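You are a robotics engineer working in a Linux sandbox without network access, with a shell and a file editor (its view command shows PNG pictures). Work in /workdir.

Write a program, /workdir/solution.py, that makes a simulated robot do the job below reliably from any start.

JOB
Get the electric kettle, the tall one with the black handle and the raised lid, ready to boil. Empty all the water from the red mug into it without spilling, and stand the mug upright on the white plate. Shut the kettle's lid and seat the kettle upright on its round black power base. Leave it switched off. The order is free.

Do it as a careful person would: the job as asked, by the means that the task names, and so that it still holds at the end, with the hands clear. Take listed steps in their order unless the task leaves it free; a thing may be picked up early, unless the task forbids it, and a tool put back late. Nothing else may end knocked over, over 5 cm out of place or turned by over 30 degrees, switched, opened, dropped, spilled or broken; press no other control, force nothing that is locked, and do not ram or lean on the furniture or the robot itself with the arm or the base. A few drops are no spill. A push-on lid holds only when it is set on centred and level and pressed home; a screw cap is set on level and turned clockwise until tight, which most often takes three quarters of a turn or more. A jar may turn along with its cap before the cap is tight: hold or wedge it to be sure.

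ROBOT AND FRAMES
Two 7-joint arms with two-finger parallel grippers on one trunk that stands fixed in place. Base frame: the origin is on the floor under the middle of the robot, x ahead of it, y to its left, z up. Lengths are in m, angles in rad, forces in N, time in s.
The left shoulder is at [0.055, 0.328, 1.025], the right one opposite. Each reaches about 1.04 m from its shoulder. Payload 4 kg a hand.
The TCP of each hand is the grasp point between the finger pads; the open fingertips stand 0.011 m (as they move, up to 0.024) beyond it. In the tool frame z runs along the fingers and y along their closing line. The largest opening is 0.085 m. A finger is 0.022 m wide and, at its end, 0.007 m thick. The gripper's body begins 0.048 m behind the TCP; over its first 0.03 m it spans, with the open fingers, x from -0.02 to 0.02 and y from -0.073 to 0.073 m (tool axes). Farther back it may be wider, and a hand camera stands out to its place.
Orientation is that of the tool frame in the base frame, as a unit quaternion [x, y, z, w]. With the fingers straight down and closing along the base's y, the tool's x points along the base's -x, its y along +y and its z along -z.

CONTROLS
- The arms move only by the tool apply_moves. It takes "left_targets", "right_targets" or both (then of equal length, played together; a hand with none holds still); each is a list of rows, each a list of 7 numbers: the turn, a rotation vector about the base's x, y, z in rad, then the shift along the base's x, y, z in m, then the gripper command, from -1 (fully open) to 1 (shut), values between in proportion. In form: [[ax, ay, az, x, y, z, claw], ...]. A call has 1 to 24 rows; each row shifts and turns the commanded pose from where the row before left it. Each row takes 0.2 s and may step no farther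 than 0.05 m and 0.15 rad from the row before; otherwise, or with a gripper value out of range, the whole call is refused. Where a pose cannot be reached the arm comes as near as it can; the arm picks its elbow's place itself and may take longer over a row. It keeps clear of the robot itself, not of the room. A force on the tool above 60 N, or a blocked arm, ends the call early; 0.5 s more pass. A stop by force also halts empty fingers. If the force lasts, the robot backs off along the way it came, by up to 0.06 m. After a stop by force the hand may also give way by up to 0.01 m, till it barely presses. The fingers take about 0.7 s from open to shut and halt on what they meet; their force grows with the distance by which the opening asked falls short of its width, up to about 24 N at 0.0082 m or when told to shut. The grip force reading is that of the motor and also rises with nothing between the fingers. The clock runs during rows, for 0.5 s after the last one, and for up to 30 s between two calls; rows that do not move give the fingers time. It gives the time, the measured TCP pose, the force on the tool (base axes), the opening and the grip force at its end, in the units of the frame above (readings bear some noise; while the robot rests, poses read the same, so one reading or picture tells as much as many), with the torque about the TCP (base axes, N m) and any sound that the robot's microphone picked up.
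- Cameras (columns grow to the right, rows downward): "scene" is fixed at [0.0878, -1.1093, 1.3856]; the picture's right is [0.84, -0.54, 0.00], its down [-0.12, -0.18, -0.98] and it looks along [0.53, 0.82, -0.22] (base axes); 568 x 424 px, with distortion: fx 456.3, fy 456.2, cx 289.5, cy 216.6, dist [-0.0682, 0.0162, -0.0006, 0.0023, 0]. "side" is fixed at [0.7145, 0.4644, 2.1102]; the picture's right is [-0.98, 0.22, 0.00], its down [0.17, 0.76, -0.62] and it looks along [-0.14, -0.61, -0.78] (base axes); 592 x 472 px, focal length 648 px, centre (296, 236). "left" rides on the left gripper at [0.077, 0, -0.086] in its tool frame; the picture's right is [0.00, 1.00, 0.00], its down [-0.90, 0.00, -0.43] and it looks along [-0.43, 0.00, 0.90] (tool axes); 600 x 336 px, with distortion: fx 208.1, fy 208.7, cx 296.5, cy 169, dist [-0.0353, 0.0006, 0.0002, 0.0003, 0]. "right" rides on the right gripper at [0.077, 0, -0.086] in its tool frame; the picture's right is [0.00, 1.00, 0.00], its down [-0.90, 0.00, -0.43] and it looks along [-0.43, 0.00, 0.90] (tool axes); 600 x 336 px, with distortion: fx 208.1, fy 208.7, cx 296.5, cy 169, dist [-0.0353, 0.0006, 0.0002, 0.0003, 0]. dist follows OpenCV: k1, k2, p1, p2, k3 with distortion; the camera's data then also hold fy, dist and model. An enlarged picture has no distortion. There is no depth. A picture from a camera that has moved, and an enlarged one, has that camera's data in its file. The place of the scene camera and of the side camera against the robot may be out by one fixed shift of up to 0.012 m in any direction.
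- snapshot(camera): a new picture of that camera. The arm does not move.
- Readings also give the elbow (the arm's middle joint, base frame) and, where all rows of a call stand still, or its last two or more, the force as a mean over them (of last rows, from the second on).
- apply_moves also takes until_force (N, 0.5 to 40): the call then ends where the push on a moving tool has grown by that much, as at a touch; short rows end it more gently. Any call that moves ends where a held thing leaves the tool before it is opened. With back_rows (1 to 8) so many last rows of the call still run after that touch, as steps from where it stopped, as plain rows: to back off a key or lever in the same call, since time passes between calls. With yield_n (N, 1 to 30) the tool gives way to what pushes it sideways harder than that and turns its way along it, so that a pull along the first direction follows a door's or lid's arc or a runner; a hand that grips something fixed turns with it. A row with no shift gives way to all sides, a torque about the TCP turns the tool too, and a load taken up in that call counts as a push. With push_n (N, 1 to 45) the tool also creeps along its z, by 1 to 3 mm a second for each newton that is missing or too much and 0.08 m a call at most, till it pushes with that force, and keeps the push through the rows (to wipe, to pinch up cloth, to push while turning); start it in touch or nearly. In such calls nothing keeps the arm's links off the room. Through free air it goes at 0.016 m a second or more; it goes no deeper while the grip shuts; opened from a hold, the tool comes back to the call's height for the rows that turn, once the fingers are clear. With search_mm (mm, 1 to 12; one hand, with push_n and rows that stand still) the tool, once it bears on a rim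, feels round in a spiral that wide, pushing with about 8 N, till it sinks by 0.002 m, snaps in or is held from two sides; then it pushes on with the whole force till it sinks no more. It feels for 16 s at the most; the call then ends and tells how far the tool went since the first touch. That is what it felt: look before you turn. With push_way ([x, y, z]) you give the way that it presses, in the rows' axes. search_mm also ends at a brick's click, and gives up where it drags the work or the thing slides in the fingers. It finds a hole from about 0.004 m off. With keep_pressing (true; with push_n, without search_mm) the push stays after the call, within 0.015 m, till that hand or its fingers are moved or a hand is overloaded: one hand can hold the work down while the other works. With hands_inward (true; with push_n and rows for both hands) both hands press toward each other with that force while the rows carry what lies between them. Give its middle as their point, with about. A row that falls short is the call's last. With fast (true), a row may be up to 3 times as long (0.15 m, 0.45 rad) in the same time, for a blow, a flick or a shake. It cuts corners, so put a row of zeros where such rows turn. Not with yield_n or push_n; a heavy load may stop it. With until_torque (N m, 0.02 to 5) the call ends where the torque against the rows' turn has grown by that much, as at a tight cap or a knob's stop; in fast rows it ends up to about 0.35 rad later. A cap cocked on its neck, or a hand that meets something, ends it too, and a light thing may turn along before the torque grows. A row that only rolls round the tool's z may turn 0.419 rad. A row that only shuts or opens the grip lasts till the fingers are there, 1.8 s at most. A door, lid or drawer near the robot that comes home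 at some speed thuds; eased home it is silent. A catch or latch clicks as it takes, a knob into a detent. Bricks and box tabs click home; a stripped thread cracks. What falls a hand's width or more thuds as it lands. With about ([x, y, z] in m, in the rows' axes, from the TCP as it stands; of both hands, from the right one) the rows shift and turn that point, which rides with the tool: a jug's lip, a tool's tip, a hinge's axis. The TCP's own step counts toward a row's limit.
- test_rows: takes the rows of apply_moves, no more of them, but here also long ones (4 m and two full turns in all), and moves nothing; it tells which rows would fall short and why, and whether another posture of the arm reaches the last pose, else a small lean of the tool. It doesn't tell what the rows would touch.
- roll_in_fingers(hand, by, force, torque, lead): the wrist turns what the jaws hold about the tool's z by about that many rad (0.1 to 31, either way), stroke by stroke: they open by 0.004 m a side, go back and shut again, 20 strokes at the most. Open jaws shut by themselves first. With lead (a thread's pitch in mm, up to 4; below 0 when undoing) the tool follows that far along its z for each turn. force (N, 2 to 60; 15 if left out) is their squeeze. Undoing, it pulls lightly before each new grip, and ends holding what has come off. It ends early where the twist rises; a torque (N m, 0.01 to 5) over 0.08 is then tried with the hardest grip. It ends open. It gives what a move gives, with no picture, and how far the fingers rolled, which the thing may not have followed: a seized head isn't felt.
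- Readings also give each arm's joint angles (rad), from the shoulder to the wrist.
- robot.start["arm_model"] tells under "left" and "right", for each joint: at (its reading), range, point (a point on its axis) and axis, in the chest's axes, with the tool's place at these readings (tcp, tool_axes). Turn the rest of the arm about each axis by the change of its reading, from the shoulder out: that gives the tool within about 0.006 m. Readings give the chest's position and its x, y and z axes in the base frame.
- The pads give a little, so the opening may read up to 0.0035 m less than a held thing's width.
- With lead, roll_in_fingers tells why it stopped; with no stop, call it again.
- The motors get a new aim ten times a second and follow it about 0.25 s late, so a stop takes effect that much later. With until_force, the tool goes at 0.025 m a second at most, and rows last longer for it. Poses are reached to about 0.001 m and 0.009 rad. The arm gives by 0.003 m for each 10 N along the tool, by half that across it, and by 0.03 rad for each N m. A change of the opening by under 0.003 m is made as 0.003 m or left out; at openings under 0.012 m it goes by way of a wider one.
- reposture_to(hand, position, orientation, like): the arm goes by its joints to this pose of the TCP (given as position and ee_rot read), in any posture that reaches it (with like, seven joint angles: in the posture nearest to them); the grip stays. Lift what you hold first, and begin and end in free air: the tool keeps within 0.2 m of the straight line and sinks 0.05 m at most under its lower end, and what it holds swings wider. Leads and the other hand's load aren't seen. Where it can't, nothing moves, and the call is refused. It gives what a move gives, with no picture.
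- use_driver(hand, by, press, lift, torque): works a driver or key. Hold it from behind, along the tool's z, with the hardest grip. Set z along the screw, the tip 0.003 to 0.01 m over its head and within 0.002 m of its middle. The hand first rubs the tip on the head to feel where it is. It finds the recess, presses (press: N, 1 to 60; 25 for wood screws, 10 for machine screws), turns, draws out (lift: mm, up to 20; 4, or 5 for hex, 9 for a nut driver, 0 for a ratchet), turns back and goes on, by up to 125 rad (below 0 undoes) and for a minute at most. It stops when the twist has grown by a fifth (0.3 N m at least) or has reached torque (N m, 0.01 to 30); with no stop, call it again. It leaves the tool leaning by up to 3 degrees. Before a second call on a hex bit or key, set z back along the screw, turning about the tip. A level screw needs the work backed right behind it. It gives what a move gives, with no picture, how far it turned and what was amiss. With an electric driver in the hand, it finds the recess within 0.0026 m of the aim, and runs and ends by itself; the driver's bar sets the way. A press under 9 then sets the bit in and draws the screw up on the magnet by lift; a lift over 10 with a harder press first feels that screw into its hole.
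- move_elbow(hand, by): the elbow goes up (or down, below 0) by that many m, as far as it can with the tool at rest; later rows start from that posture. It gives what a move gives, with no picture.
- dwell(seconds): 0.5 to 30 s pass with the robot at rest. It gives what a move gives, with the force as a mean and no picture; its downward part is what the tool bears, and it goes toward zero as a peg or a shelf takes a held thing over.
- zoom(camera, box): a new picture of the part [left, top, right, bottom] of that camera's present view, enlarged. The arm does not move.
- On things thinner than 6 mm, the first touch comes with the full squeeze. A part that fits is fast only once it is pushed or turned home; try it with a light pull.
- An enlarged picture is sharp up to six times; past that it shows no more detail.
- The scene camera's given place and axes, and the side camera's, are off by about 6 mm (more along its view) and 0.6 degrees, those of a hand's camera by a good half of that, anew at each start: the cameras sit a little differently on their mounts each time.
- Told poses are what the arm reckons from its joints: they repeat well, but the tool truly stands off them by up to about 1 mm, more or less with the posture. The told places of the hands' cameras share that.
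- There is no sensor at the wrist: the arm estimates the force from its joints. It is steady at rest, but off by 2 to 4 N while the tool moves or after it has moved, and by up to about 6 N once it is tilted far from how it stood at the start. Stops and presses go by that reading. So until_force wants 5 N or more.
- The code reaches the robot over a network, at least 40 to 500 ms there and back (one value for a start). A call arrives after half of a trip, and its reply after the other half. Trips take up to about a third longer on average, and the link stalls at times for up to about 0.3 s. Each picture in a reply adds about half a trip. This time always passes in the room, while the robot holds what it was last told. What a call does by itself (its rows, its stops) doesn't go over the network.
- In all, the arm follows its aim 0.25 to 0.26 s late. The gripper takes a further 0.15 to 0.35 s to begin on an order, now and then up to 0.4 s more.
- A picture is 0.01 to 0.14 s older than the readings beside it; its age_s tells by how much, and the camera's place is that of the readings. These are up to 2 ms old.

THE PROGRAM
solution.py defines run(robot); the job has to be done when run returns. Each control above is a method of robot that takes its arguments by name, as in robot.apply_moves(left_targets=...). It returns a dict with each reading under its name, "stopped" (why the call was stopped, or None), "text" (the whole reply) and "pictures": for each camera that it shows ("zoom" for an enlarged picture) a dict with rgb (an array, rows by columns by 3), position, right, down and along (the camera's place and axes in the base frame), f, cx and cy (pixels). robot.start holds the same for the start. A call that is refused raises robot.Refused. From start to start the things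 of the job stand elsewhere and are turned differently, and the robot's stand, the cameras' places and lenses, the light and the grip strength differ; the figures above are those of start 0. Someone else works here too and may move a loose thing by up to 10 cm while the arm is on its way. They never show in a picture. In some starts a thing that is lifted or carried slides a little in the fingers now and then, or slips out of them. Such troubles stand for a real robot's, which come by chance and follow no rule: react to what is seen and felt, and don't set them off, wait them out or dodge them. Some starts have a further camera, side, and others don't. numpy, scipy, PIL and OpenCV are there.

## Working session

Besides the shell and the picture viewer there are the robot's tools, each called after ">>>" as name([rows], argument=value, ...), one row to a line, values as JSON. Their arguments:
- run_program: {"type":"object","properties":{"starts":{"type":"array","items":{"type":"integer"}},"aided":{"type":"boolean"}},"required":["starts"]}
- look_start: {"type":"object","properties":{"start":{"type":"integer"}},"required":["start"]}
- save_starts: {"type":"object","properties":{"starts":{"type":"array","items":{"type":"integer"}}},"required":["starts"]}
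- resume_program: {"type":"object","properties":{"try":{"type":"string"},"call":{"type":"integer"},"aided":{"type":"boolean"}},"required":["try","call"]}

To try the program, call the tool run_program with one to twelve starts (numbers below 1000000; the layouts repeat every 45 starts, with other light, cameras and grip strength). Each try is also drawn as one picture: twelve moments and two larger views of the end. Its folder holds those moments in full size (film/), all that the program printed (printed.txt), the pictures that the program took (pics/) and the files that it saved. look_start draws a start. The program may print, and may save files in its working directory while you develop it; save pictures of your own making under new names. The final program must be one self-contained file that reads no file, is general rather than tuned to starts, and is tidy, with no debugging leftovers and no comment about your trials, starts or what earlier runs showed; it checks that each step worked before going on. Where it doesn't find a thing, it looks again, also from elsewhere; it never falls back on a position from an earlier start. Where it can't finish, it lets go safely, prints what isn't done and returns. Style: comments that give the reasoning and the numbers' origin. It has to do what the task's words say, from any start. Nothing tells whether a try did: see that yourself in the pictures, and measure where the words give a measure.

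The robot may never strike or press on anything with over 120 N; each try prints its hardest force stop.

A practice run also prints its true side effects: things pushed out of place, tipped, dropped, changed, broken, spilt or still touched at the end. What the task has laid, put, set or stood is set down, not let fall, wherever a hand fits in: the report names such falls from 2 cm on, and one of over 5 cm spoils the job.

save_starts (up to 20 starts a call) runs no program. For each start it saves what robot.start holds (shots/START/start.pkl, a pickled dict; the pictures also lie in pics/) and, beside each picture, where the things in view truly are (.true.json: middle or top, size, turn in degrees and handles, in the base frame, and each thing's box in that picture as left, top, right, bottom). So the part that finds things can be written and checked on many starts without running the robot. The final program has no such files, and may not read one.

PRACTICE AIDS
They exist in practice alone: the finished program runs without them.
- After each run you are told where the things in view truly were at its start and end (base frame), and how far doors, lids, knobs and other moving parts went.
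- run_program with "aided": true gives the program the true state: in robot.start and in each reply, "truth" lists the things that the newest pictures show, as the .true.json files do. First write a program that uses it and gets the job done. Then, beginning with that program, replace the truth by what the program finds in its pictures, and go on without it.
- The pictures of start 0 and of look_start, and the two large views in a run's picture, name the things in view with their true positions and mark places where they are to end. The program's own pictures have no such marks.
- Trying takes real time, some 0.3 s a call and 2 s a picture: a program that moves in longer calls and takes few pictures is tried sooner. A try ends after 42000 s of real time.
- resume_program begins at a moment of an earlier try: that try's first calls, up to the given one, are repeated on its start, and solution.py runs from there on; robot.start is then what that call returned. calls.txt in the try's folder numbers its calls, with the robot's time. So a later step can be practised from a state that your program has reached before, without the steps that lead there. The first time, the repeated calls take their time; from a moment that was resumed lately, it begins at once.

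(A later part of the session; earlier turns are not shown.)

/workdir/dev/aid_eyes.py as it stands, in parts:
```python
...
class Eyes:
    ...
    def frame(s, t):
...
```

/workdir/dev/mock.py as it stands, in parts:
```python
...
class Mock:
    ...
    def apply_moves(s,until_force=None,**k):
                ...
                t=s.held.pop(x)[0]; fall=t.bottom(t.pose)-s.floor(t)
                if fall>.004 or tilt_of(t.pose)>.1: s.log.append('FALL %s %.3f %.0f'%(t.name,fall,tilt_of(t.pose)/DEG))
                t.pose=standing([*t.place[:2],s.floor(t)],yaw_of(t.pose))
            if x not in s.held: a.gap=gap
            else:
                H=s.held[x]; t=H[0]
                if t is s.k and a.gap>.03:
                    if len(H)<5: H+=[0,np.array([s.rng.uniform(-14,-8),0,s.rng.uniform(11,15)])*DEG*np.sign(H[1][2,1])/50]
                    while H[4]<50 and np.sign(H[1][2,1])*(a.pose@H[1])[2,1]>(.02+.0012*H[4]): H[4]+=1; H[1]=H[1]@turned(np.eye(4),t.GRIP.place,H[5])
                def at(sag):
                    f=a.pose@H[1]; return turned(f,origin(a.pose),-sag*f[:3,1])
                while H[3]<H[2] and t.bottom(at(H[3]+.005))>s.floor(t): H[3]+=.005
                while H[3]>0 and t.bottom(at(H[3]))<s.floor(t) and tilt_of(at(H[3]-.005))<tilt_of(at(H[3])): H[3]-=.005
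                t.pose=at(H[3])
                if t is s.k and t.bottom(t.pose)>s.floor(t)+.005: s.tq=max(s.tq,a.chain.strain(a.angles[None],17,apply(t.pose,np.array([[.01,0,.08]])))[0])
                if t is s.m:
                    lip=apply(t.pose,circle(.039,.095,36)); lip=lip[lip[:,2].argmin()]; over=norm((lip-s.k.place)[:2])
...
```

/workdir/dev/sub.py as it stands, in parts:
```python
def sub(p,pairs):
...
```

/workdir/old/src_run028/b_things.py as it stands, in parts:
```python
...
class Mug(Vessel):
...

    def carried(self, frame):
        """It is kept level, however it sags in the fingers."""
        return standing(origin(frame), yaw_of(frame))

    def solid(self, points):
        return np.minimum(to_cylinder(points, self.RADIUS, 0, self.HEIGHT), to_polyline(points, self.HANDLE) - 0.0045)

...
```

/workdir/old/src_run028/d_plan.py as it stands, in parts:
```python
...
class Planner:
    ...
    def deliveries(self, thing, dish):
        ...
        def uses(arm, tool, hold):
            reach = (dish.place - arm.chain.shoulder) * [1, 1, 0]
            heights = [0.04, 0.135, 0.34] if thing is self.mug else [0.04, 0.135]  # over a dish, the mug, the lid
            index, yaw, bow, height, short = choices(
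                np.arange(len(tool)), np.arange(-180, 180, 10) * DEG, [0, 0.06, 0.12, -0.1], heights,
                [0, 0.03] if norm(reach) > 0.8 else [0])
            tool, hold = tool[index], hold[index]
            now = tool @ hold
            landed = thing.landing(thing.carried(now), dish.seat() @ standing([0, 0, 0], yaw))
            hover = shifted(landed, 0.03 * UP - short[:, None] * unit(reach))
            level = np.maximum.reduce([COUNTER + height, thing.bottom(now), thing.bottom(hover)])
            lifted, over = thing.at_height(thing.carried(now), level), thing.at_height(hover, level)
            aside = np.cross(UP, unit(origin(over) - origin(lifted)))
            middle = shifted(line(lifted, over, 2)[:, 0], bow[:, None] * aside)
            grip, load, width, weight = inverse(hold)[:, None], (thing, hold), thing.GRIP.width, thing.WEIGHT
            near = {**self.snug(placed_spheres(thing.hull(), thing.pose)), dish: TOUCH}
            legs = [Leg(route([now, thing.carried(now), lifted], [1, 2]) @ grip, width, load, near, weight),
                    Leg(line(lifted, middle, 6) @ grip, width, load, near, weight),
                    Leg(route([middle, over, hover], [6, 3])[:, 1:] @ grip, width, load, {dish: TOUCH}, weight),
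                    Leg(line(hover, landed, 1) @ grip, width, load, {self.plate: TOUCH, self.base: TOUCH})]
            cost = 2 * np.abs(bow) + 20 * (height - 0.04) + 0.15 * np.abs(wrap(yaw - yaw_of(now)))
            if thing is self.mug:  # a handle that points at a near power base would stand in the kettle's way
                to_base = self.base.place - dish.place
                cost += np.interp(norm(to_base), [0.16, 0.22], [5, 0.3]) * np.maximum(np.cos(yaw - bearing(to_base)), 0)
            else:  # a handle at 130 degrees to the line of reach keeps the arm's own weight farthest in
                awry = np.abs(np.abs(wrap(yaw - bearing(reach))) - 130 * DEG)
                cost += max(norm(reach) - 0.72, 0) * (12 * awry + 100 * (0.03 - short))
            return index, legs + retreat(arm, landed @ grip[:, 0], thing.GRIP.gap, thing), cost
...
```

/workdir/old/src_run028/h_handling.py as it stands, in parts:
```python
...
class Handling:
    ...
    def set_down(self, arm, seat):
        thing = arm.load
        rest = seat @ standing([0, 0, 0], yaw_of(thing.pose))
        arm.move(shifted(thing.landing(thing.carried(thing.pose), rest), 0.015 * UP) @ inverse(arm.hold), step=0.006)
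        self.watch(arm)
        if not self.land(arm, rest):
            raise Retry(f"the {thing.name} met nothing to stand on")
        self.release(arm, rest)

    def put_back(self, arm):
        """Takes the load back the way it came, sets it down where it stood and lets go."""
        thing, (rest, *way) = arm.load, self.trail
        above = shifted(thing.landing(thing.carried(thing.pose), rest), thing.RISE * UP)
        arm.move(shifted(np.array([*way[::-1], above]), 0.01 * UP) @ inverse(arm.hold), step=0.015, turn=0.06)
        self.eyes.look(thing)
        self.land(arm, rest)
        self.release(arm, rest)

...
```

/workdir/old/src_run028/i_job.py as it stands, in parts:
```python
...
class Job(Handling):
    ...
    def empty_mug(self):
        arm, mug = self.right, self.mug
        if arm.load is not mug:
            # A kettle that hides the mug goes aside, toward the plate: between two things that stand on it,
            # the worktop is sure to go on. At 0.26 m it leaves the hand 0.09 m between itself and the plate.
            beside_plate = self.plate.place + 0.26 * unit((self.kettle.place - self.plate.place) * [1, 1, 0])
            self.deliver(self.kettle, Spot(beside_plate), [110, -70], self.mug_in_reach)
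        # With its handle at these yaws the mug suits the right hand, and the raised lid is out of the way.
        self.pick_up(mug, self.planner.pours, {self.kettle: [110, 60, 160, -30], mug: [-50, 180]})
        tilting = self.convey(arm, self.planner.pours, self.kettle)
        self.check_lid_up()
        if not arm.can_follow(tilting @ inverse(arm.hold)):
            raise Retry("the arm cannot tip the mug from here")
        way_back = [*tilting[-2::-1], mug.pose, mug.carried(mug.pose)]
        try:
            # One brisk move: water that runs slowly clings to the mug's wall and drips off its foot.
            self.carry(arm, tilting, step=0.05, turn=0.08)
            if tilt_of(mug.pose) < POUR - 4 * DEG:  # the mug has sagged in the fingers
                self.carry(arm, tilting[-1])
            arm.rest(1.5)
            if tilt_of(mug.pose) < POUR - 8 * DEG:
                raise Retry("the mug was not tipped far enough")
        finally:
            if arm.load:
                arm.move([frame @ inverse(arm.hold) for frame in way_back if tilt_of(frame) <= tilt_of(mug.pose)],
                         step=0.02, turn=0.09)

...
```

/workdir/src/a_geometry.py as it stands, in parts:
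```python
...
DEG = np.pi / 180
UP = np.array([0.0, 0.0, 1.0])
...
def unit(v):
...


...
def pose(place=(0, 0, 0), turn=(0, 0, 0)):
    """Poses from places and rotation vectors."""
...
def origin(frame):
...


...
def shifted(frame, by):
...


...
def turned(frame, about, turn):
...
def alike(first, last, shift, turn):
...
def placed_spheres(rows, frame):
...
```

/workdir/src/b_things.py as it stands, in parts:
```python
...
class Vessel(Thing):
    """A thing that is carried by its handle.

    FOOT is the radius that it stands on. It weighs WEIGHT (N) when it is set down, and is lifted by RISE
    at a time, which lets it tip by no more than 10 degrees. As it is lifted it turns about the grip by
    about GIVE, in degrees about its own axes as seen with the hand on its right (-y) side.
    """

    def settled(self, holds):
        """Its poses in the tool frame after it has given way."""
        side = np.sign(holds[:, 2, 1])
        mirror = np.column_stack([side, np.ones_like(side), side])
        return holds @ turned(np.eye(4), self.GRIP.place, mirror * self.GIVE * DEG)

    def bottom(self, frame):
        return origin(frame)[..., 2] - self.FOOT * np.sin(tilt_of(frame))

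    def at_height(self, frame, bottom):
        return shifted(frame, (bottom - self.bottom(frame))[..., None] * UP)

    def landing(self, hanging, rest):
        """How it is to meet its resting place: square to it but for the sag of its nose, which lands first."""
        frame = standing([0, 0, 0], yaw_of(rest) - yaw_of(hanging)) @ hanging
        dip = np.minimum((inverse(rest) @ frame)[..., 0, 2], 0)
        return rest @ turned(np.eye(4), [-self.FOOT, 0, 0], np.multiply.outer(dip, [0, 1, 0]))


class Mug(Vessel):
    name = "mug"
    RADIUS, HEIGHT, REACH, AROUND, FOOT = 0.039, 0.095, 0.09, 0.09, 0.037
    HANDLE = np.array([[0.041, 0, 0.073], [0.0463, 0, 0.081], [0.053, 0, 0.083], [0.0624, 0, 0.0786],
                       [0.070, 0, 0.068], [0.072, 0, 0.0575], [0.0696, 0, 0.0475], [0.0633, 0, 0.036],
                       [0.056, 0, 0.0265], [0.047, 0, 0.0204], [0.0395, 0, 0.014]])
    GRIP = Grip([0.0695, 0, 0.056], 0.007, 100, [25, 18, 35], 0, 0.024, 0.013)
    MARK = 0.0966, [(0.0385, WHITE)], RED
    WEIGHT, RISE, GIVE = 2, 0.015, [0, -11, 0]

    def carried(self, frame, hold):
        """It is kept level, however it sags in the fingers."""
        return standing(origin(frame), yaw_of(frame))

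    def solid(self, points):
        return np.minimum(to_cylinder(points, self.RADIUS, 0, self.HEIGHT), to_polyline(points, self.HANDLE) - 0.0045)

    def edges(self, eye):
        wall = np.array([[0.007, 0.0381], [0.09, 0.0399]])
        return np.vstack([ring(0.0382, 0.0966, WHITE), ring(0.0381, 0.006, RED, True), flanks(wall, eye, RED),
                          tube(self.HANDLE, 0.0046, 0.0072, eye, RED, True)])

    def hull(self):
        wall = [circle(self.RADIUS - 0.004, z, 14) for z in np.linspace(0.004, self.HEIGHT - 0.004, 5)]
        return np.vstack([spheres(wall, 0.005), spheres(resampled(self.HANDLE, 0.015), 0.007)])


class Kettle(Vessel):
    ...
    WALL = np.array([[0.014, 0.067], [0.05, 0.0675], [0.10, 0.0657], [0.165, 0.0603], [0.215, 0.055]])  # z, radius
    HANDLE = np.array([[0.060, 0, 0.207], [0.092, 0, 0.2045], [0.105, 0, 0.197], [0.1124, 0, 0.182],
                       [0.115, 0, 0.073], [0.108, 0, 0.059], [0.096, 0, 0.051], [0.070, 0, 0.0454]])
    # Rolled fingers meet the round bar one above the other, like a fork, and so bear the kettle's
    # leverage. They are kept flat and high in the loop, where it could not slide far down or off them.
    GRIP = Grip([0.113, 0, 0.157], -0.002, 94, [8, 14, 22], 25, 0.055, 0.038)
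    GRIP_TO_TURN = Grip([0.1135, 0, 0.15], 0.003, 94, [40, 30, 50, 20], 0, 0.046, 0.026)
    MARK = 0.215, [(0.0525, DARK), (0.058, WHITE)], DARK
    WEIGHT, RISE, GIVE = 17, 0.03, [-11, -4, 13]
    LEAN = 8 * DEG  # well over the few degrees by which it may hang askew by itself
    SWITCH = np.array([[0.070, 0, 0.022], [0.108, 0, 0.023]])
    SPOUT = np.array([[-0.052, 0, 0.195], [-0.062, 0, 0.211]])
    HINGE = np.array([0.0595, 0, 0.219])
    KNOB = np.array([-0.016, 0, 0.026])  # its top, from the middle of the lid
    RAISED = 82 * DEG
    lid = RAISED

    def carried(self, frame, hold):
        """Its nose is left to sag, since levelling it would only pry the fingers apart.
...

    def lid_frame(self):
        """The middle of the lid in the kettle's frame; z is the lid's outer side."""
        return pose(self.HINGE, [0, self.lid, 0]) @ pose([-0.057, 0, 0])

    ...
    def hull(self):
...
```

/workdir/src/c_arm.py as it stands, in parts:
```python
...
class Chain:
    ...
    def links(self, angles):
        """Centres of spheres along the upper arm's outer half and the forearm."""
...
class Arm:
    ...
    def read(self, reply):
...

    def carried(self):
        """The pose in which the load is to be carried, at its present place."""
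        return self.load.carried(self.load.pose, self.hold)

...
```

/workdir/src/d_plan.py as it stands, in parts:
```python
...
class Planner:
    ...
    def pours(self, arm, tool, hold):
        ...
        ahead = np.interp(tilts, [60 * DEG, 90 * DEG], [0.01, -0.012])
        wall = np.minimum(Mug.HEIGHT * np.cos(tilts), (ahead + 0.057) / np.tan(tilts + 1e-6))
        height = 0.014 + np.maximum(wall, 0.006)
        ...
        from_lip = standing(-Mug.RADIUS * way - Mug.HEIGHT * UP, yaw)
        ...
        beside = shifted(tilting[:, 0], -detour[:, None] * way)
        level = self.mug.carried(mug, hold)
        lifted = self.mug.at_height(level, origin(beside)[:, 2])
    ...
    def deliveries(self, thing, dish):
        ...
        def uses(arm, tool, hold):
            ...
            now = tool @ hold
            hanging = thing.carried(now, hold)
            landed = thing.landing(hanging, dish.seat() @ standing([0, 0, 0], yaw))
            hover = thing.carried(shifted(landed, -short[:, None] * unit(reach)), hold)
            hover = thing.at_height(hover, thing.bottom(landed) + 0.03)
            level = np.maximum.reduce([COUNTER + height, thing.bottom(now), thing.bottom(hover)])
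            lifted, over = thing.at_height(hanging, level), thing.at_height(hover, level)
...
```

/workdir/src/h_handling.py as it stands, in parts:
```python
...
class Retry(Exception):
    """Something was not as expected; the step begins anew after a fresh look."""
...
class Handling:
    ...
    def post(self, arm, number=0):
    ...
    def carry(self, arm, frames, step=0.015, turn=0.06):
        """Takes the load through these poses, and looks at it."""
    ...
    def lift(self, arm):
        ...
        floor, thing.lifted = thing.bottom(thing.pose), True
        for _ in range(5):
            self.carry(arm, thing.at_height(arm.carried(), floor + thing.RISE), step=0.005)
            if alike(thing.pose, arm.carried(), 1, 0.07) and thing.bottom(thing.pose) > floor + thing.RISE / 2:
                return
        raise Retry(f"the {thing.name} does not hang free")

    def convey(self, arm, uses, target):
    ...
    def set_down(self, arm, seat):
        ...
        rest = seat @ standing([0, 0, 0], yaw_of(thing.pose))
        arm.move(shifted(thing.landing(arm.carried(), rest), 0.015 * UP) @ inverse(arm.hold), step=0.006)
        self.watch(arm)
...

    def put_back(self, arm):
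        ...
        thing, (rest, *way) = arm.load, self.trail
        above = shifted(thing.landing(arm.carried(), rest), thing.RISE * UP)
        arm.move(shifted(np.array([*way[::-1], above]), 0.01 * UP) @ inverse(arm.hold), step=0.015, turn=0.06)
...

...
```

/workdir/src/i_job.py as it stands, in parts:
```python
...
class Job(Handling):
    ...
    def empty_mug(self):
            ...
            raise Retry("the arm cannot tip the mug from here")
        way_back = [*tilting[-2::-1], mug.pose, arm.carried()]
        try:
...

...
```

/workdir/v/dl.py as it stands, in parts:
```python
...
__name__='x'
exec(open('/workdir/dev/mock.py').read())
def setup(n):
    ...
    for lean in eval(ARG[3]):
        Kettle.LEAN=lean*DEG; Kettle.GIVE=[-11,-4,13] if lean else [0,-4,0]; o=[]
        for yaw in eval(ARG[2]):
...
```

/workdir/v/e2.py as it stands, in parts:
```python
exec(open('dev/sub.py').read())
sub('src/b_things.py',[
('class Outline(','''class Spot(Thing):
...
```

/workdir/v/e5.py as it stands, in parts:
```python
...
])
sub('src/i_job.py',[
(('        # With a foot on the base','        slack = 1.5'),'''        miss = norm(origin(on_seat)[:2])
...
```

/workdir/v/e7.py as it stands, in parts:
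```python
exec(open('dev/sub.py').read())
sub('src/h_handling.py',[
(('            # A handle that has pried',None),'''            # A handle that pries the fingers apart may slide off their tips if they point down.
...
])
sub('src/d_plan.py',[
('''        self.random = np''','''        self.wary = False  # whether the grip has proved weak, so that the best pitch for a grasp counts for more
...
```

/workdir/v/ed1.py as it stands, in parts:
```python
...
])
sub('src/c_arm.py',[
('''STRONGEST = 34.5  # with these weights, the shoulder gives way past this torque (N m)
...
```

```bash
cd /workdir && sed -i 's/\[:2\]))$/[:3]))/' v/fork.py; head -3 v/fork.py | tail -1; (python3 v/fork.py "show(grid(pitch=[8,14,22],lean=[0,3,6,9],F=[19,23],mu=[.03,.1,.2],dur=[1.2]),['pitch','lean','F'],3)" > v/o1.txt 2>&1 & python3 v/fork.py "show(grid(pitch=[8,14,22],skew=[94,88],lean=[0,5],F=[19,23],mu=[.03,.1,.2],dur=[1.2]),['pitch','skew','lean','F'],3)" > v/o2.txt 2>&1; wait); cut -c1-150 v/o1.txt; echo; grep skew88 v/o2.txt | cut -c1-150
```

```text
exec(''.join(open(f).read() for f in sorted(glob.glob('/workdir/src/*.py'))[:3]))
pitch8 lean0 F19 | s5 g41 | OUT                          OUT                          OUT                         
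pitch8 lean0 F23 | s3 g40 | OUT                          OUT                          OUT                         
pitch8 lean3 F19 | s5 g41 | OUT                          f-23 t10 s8 z-2 y7 g45       f-22 t6 s8 z-1 y3 g44       
pitch8 lean3 F23 | s3 g40 | OUT                          f-22 t10 s5 z-3 y6 g42       f-21 t6 s5 z-2 y2 g42       
pitch8 lean6 F19 | s4 g41 | OUT                          f-23 t9 s8 z-2 y5 g45        f-22 t2 s8 z-1 y1 g44       
pitch8 lean6 F23 | s3 g39 | OUT                          f-22 t9 s6 z-3 y5 g42        f-21 t2 s5 z-2 y1 g42       
pitch8 lean9 F19 | s6 g42 | OUT                          f-23 t7 s8 z-2 y3 g45        f-22 t3 s8 z-1 y1 g44       
pitch8 lean9 F23 | s4 g41 | OUT                          f-22 t7 s6 z-2 y3 g42        f-21 t4 s6 z-2 y1 g42       
pitch14 lean0 F19 | s4 g41 | OUT                          OUT                          OUT                         
pitch14 lean0 F23 | s3 g40 | OUT                          OUT                          OUT                         
pitch14 lean3 F19 | s4 g41 | OUT                          f-24 t10 s8 z-2 y8 g44       f-23 t5 s7 z-1 y3 g44       
pitch14 lean3 F23 | s2 g39 | OUT                          f-22 t9 s5 z-3 y7 g42        f-22 t4 s5 z-2 y2 g42       
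pitch14 lean6 F19 | s4 g41 | OUT                          f-24 t8 s8 z-1 y7 g45        f-22 t1 s7 z-1 y1 g44       
pitch14 lean6 F23 | s2 g39 | OUT                          f-23 t8 s6 z-2 y7 g42        f-21 t0 s5 z-2 y1 g42       
pitch14 lean9 F19 | s6 g42 | OUT                          f-23 t5 s8 z-1 y4 g45        f-22 t1 s7 z-1 y1 g44       
pitch14 lean9 F23 | s4 g41 | OUT                          f-22 t5 s5 z-2 y3 g42        f-22 t2 s5 z-1 y1 g42       
pitch22 lean0 F19 | s3 g40 | OUT                          OUT                          OUT                         
pitch22 lean0 F23 | s1 g39 | OUT                          OUT                          OUT                         
pitch22 lean3 F19 | s3 g40 | OUT                          OUT                          f-22 t3 s5 z-1 y3 g43       
pitch22 lean3 F23 | s1 g39 | OUT                          f-22 t6 s4 z-3 y8 g41        f-21 t1 s3 z-1 y1 g41       
pitch22 lean6 F19 | s3 g40 | OUT                          OUT                          f-22 t-1 s6 z-1 y2 g43      
pitch22 lean6 F23 | s2 g39 | OUT                          f-22 t4 s4 z-2 y4 g42        f-21 t0 s3 z-1 y1 g41       
pitch22 lean9 F19 | s5 g42 | OUT                          f-23 t1 s6 z-1 y3 g44        f-22 t-1 s5 z-1 y0 g43      
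pitch22 lean9 F23 | s4 g41 | OUT                          f-21 t0 s3 z-2 y1 g41        f-21 t-2 s3 z-1 y-0 g41     

pitch8 skew88 lean0 F19 | s5 g41 | OUT                          f28 t-2 s8 z-4 y1 g45        f3 t-0 s7 z-2 y-0 g44       
pitch8 skew88 lean0 F23 | s3 g40 | OUT                          f-16 t11 s6 z-3 y7 g42       f-8 t0 s5 z-2 y-0 g42       
pitch8 skew88 lean5 F19 | s5 g42 | OUT                          f-17 t10 s9 z-1 y5 g45       f-16 t5 s8 z-1 y2 g44       
pitch8 skew88 lean5 F23 | s4 g40 | OUT                          f-16 t9 s6 z-3 y4 g42        f-15 t5 s5 z-2 y1 g42       
pitch14 skew88 lean0 F19 | s4 g41 | OUT                          OUT                          OUT                         
pitch14 skew88 lean0 F23 | s2 g39 | OUT                          f-16 t10 s5 z-3 y7 g41       f-15 t5 s5 z-2 y2 g41       
pitch14 skew88 lean5 F19 | s5 g41 | OUT                          f-18 t8 s9 z-1 y6 g45        f-16 t3 s7 z-1 y2 g44       
pitch14 skew88 lean5 F23 | s3 g40 | OUT                          f-16 t6 s5 z-3 y4 g42        f-15 t3 s4 z-2 y1 g41       
pitch22 skew88 lean0 F19 | s2 g40 | OUT                          OUT                          OUT                         
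pitch22 skew88 lean0 F23 | s1 g38 | OUT                          OUT                          f-14 t2 s3 z-1 y1 g40       
pitch22 skew88 lean5 F19 | s4 g41 | OUT                          f-17 t3 s6 z-1 y5 g44        f-16 t0 s5 z-1 y1 g43       
pitch22 skew88 lean5 F23 | s1 g38 | OUT                          f-15 t3 s3 z-2 y3 g41        f-14 t0 s3 z-1 y0 g40       
```

```bash
cd /workdir && python3 - <<'EOF'
exec(open('dev/sub.py').read())
sub('src/b_things.py',[
(('''    FOOT is the radius that it stands on.''','''    def bottom(self, frame):'''),'''    FOOT is the radius that it stands on. It weighs WEIGHT (N) when it is set down, and is lifted by RISE
    at a time, which lets it tip by no more than 10 degrees. As it is lifted it sags by about SAG.
    If the hand tips up by TIP meanwhile, it stays upright and swings back toward the hand by as much.
    """

    def settled(self, holds):
        """Its poses in the tool frame once it hangs."""
        turn = np.outer(np.sign(holds[:, 2, 1]), [-self.TIP, 0, self.TIP]) - [0, self.SAG, 0]
        return holds @ turned(np.eye(4), self.GRIP.place, turn)

'''),
('WEIGHT, RISE, GIVE = 2, 0.015, [0, -11, 0]','WEIGHT, RISE, SAG, TIP = 2, 0.015, 11 * DEG, 0'),
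('''    WEIGHT, RISE, GIVE = 17, 0.03, [-11, -4, 13]
    LEAN = 8 * DEG  # well over the few degrees by which it may hang askew by itself
''','''    # It hangs on the round bar like a gate on a post. Swinging back, it soon meets the fingers' links, but
    # nothing would stop it on the far side; so the hand tips up, by half of what takes it to those links.
    WEIGHT, RISE, SAG, TIP = 17, 0.03, 4 * DEG, 7 * DEG
'''),
('''    def carried(self, frame, hold):
        """It is kept level''','''    def carried(self, frame):
        """It is kept level'''),
(('''    def carried(self, frame, hold):
        """Its nose''','''    def lid_frame'''),'''    def carried(self, frame):
        """It is kept upright but for the sag of its nose: levelling that would only pry the fingers apart."""
        across = frame[..., :3, 1]
        return turned(frame, origin(frame), np.arcsin(across[..., 2:]) * unit(np.cross(UP, across)))

'''),
])
sub('src/d_plan.py',[
('level = self.mug.carried(mug, hold)','level = self.mug.carried(mug)'),
('''            hanging = thing.carried(now, hold)
''','''            hanging = thing.carried(now)
'''),
('''            hover = thing.carried(shifted(landed, -short[:, None] * unit(reach)), hold)
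            hover = thing.at_height(hover, thing.bottom(landed) + 0.03)
''','''            hover = shifted(landed, 0.03 * UP - short[:, None] * unit(reach))
'''),
])
sub('src/h_handling.py',[
(('''        for _ in range(5):
            self.carry(arm, thing.at_height(arm.carried()''','''                return
        raise Retry(f"the {thing.name} does not hang free")'''),'''        aim = thing.pose @ pose(turn=[np.sign(arm.hold[2, 1]) * thing.TIP, 0, 0])
        for _ in range(5):
            self.carry(arm, thing.at_height(aim, floor + thing.RISE), step=0.005)
            aim = thing.carried(thing.pose)
            if alike(thing.pose, aim, 1, 0.07) and thing.bottom(thing.pose) > floor + thing.RISE / 2:
'''),
('thing.landing(arm.carried(), rest), 0.015','thing.landing(thing.carried(thing.pose), rest), 0.015'),
('thing.landing(arm.carried(), rest), thing.RISE','thing.landing(thing.carried(thing.pose), rest), thing.RISE'),
])
sub('src/c_arm.py',[(('    def carried(self):','    def hull(self):\n        return np.vstack([placed_spheres(hand'),'')])
sub('src/i_job.py',[('arm.carried()]','mug.carried(mug.pose)]')])
sub('v/dl.py',[("Kettle.LEAN=lean*DEG; Kettle.GIVE=[-11,-4,13] if lean else [0,-4,0]; o=[]","Kettle.TIP=lean*DEG; o=[]")])
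sub('dev/mock.py',[("(.02+.0012*H[4])","(.015+.0004*H[4])")])
EOF
(python3 v/dl.py scan "[4,24,14,34,21]" "[40,70,100,130,160,-170,-140,-110,-80,-50]" "[0,6]" > v/o1.txt & python3 v/dl.py scan "[8,5,37,19,30]" "[40,70,100,130,160,-170,-140,-110,-80,-50]" "[0,6]" > v/o2.txt; wait); cat v/o1.txt v/o2.txt
```

```text
4 K [ 0.55  -0.061  0.92 ] B [ 0.793 -0.346  0.92 ] P [ 0.569 -0.555  0.92 ] yaw 23
   lean 0   40:   -       70:1.1(p8)  100:0.8(p14)  130:2.2(p22)  160:2.0(p22) -170:0.7(p8) -140:2.0(p8) -110:1.4(p14)  -80:   -      -50:1.1(p22)
   lean 6   40:   -       70:1.7(p14)  100:1.0(p22)  130:2.4(p22)  160:2.3(p22) -170:0.9(p8) -140:2.0(p14) -110:1.8(p22)  -80:   -      -50:1.5(p22)
24 K [ 0.587 -0.082  0.92 ] B [ 0.798 -0.621  0.92 ] P [ 0.511 -0.579  0.92 ] yaw 29
   lean 0   40:   -       70:1.9(p22)  100:1.5(p22)  130:2.4(p22)  160:2.0(p22) -170:1.1(p8) -140:1.7(p8) -110:1.7(p14)  -80:2.9(p22)  -50:1.6(p22)
   lean 6   40:   -       70:2.4(p22)  100:1.7(p22)  130:2.8(p22)  160:2.5(p14) -170:1.5(p14) -140:1.9(p14) -110:2.2(p22)  -80:3.3(p22)  -50:1.8(p22)
14 K [ 0.565 -0.013  0.92 ] B [ 0.931 -0.565  0.92 ] P [ 0.603 -0.442  0.92 ] yaw 159
   lean 0   40:   -       70:7.1(p8)  100:4.9(p8)  130:8.9(p14)  160:6.3(p14) -170:4.4(p8) -140:4.3(p8) -110:6.5(p8)  -80:13.1(p22)  -50:2.9(p8)
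   lean 6   40:   -       70:9.7(p14)  100:7.1(p14)  130:7.7(p14)  160:7.6(p14) -170:5.9(p8) -140:4.9(p8) -110:7.3(p14)  -80:12.2(p22)  -50:3.4(p14)
34 K [0.674 0.031 0.92 ] B [ 0.932 -0.375  0.92 ] P [ 0.636 -0.492  0.92 ] yaw 138
   lean 0   40:   -       70:   -      100:2.0(p22)  130:1.9(p14)  160:1.8(p14) -170:1.8(p14) -140:1.6(p8) -110:2.3(p14)  -80:2.5(p8)  -50:1.7(p14)
   lean 6   40:   -       70:28.3(p8)  100:4.0(p22)  130:2.5(p22)  160:2.3(p22) -170:2.6(p22) -140:1.7(p8) -110:2.4(p22)  -80:2.6(p22)  -50:2.0(p22)
21 K [ 0.592 -0.     0.92 ] B [ 0.907 -0.599  0.92 ] P [ 0.566 -0.551  0.92 ] yaw -83
   lean 0   40:   -       70:5.9(p22)  100:2.4(p14)  130:3.3(p14)  160:3.2(p14) -170:2.6(p14) -140:2.9(p8) -110:4.3(p14)  -80:5.0(p14)  -50:2.3(p8)
   lean 6   40:   -       70:6.9(p22)  100:3.8(p14)  130:4.6(p14)  160:4.7(p14) -170:3.7(p14) -140:3.2(p14) -110:5.4(p22)  -80:5.2(p14)  -50:2.7(p14)
8 K [ 0.48  -0.257  0.92 ] B [ 0.76  -0.835  0.92 ] P [ 0.436 -0.734  0.92 ] yaw 5
   lean 0   40:3.3(p22)   70:3.9(p22)  100:   -      130:   -      160:3.7(p8) -170:3.0(p14) -140:5.6(p22) -110:   -      -80:   -      -50:1.8(p22)
   lean 6   40:4.5(p22)   70:5.2(p22)  100:   -      130:   -      160:4.0(p14) -170:3.5(p22) -140:5.7(p22) -110:   -      -80:   -      -50:4.4(p22)
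5 K [0.609 0.033 0.92 ] B [ 0.939 -0.388  0.92 ] P [ 0.636 -0.393  0.92 ] yaw 80
   lean 0   40:   -       70:8.5(p22)  100:2.3(p14)  130:2.8(p14)  160:3.0(p14) -170:2.5(p14) -140:2.3(p8) -110:3.3(p14)  -80:4.1(p14)  -50:1.9(p14)
   lean 6   40:   -       70:12.4(p22)  100:3.2(p22)  130:3.4(p22)  160:3.5(p22) -170:3.2(p14) -140:2.4(p8) -110:3.6(p8)  -80:4.3(p14)  -50:2.2(p14)
37 K [ 0.574 -0.22   0.92 ] B [ 0.895 -0.474  0.92 ] P [ 0.612 -0.656  0.92 ] yaw 96
   lean 0   40:3.8(p22)   70:1.6(p22)  100:4.1(p22)  130:   -      160:2.1(p14) -170:2.5(p8) -140:2.5(p14) -110:   -      -80:4.6(p22)  -50:1.5(p22)
   lean 6   40:5.8(p22)   70:2.4(p22)  100:4.2(p22)  130:   -      160:2.5(p14) -170:2.6(p8) -140:2.6(p22) -110:   -      -80:6.5(p22)  -50:2.1(p22)
19 K [ 0.575 -0.054  0.92 ] B [ 0.881 -0.627  0.92 ] P [ 0.549 -0.519  0.92 ] yaw -45
   lean 0   40:   -       70:2.5(p22)  100:2.2(p14)  130:3.5(p22)  160:2.6(p22) -170:1.6(p14) -140:2.0(p8) -110:4.0(p14)  -80:5.1(p22)  -50:1.9(p22)
   lean 6   40:   -       70:3.3(p22)  100:2.3(p22)  130:3.3(p22)  160:3.2(p22) -170:2.6(p22) -140:2.4(p8) -110:4.8(p14)  -80:4.7(p22)  -50:2.2(p14)
30 K [0.643 0.066 0.92 ] B [ 0.885 -0.441  0.92 ] P [ 0.638 -0.405  0.92 ] yaw -10
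   lean 0   40:   -       70:   -      100:2.1(p22)  130:1.1(p22)  160:1.2(p22) -170:0.7(p8) -140:2.6(p22) -110:1.0(p8)  -80:1.9(p22)  -50:1.4(p22)
   lean 6   40:   -       70:   -      100:2.3(p22)  130:1.6(p22)  160:1.7(p22) -170:1.1(p8) -140:3.0(p22) -110:1.5(p14)  -80:2.1(p22)  -50:1.6(p22)
```

```bash
cd /workdir && wc -l src/*.py && ls runs | tail -5
```

```text
   167 src/a_geometry.py
   268 src/b_things.py
   228 src/c_arm.py
   353 src/d_plan.py
    84 src/e_camera.py
   133 src/f_fit.py
   244 src/g_eyes.py
   348 src/h_handling.py
   191 src/i_job.py
  2016 total
030_start37
030_start4
030_start5
030_start8
030_start842
```

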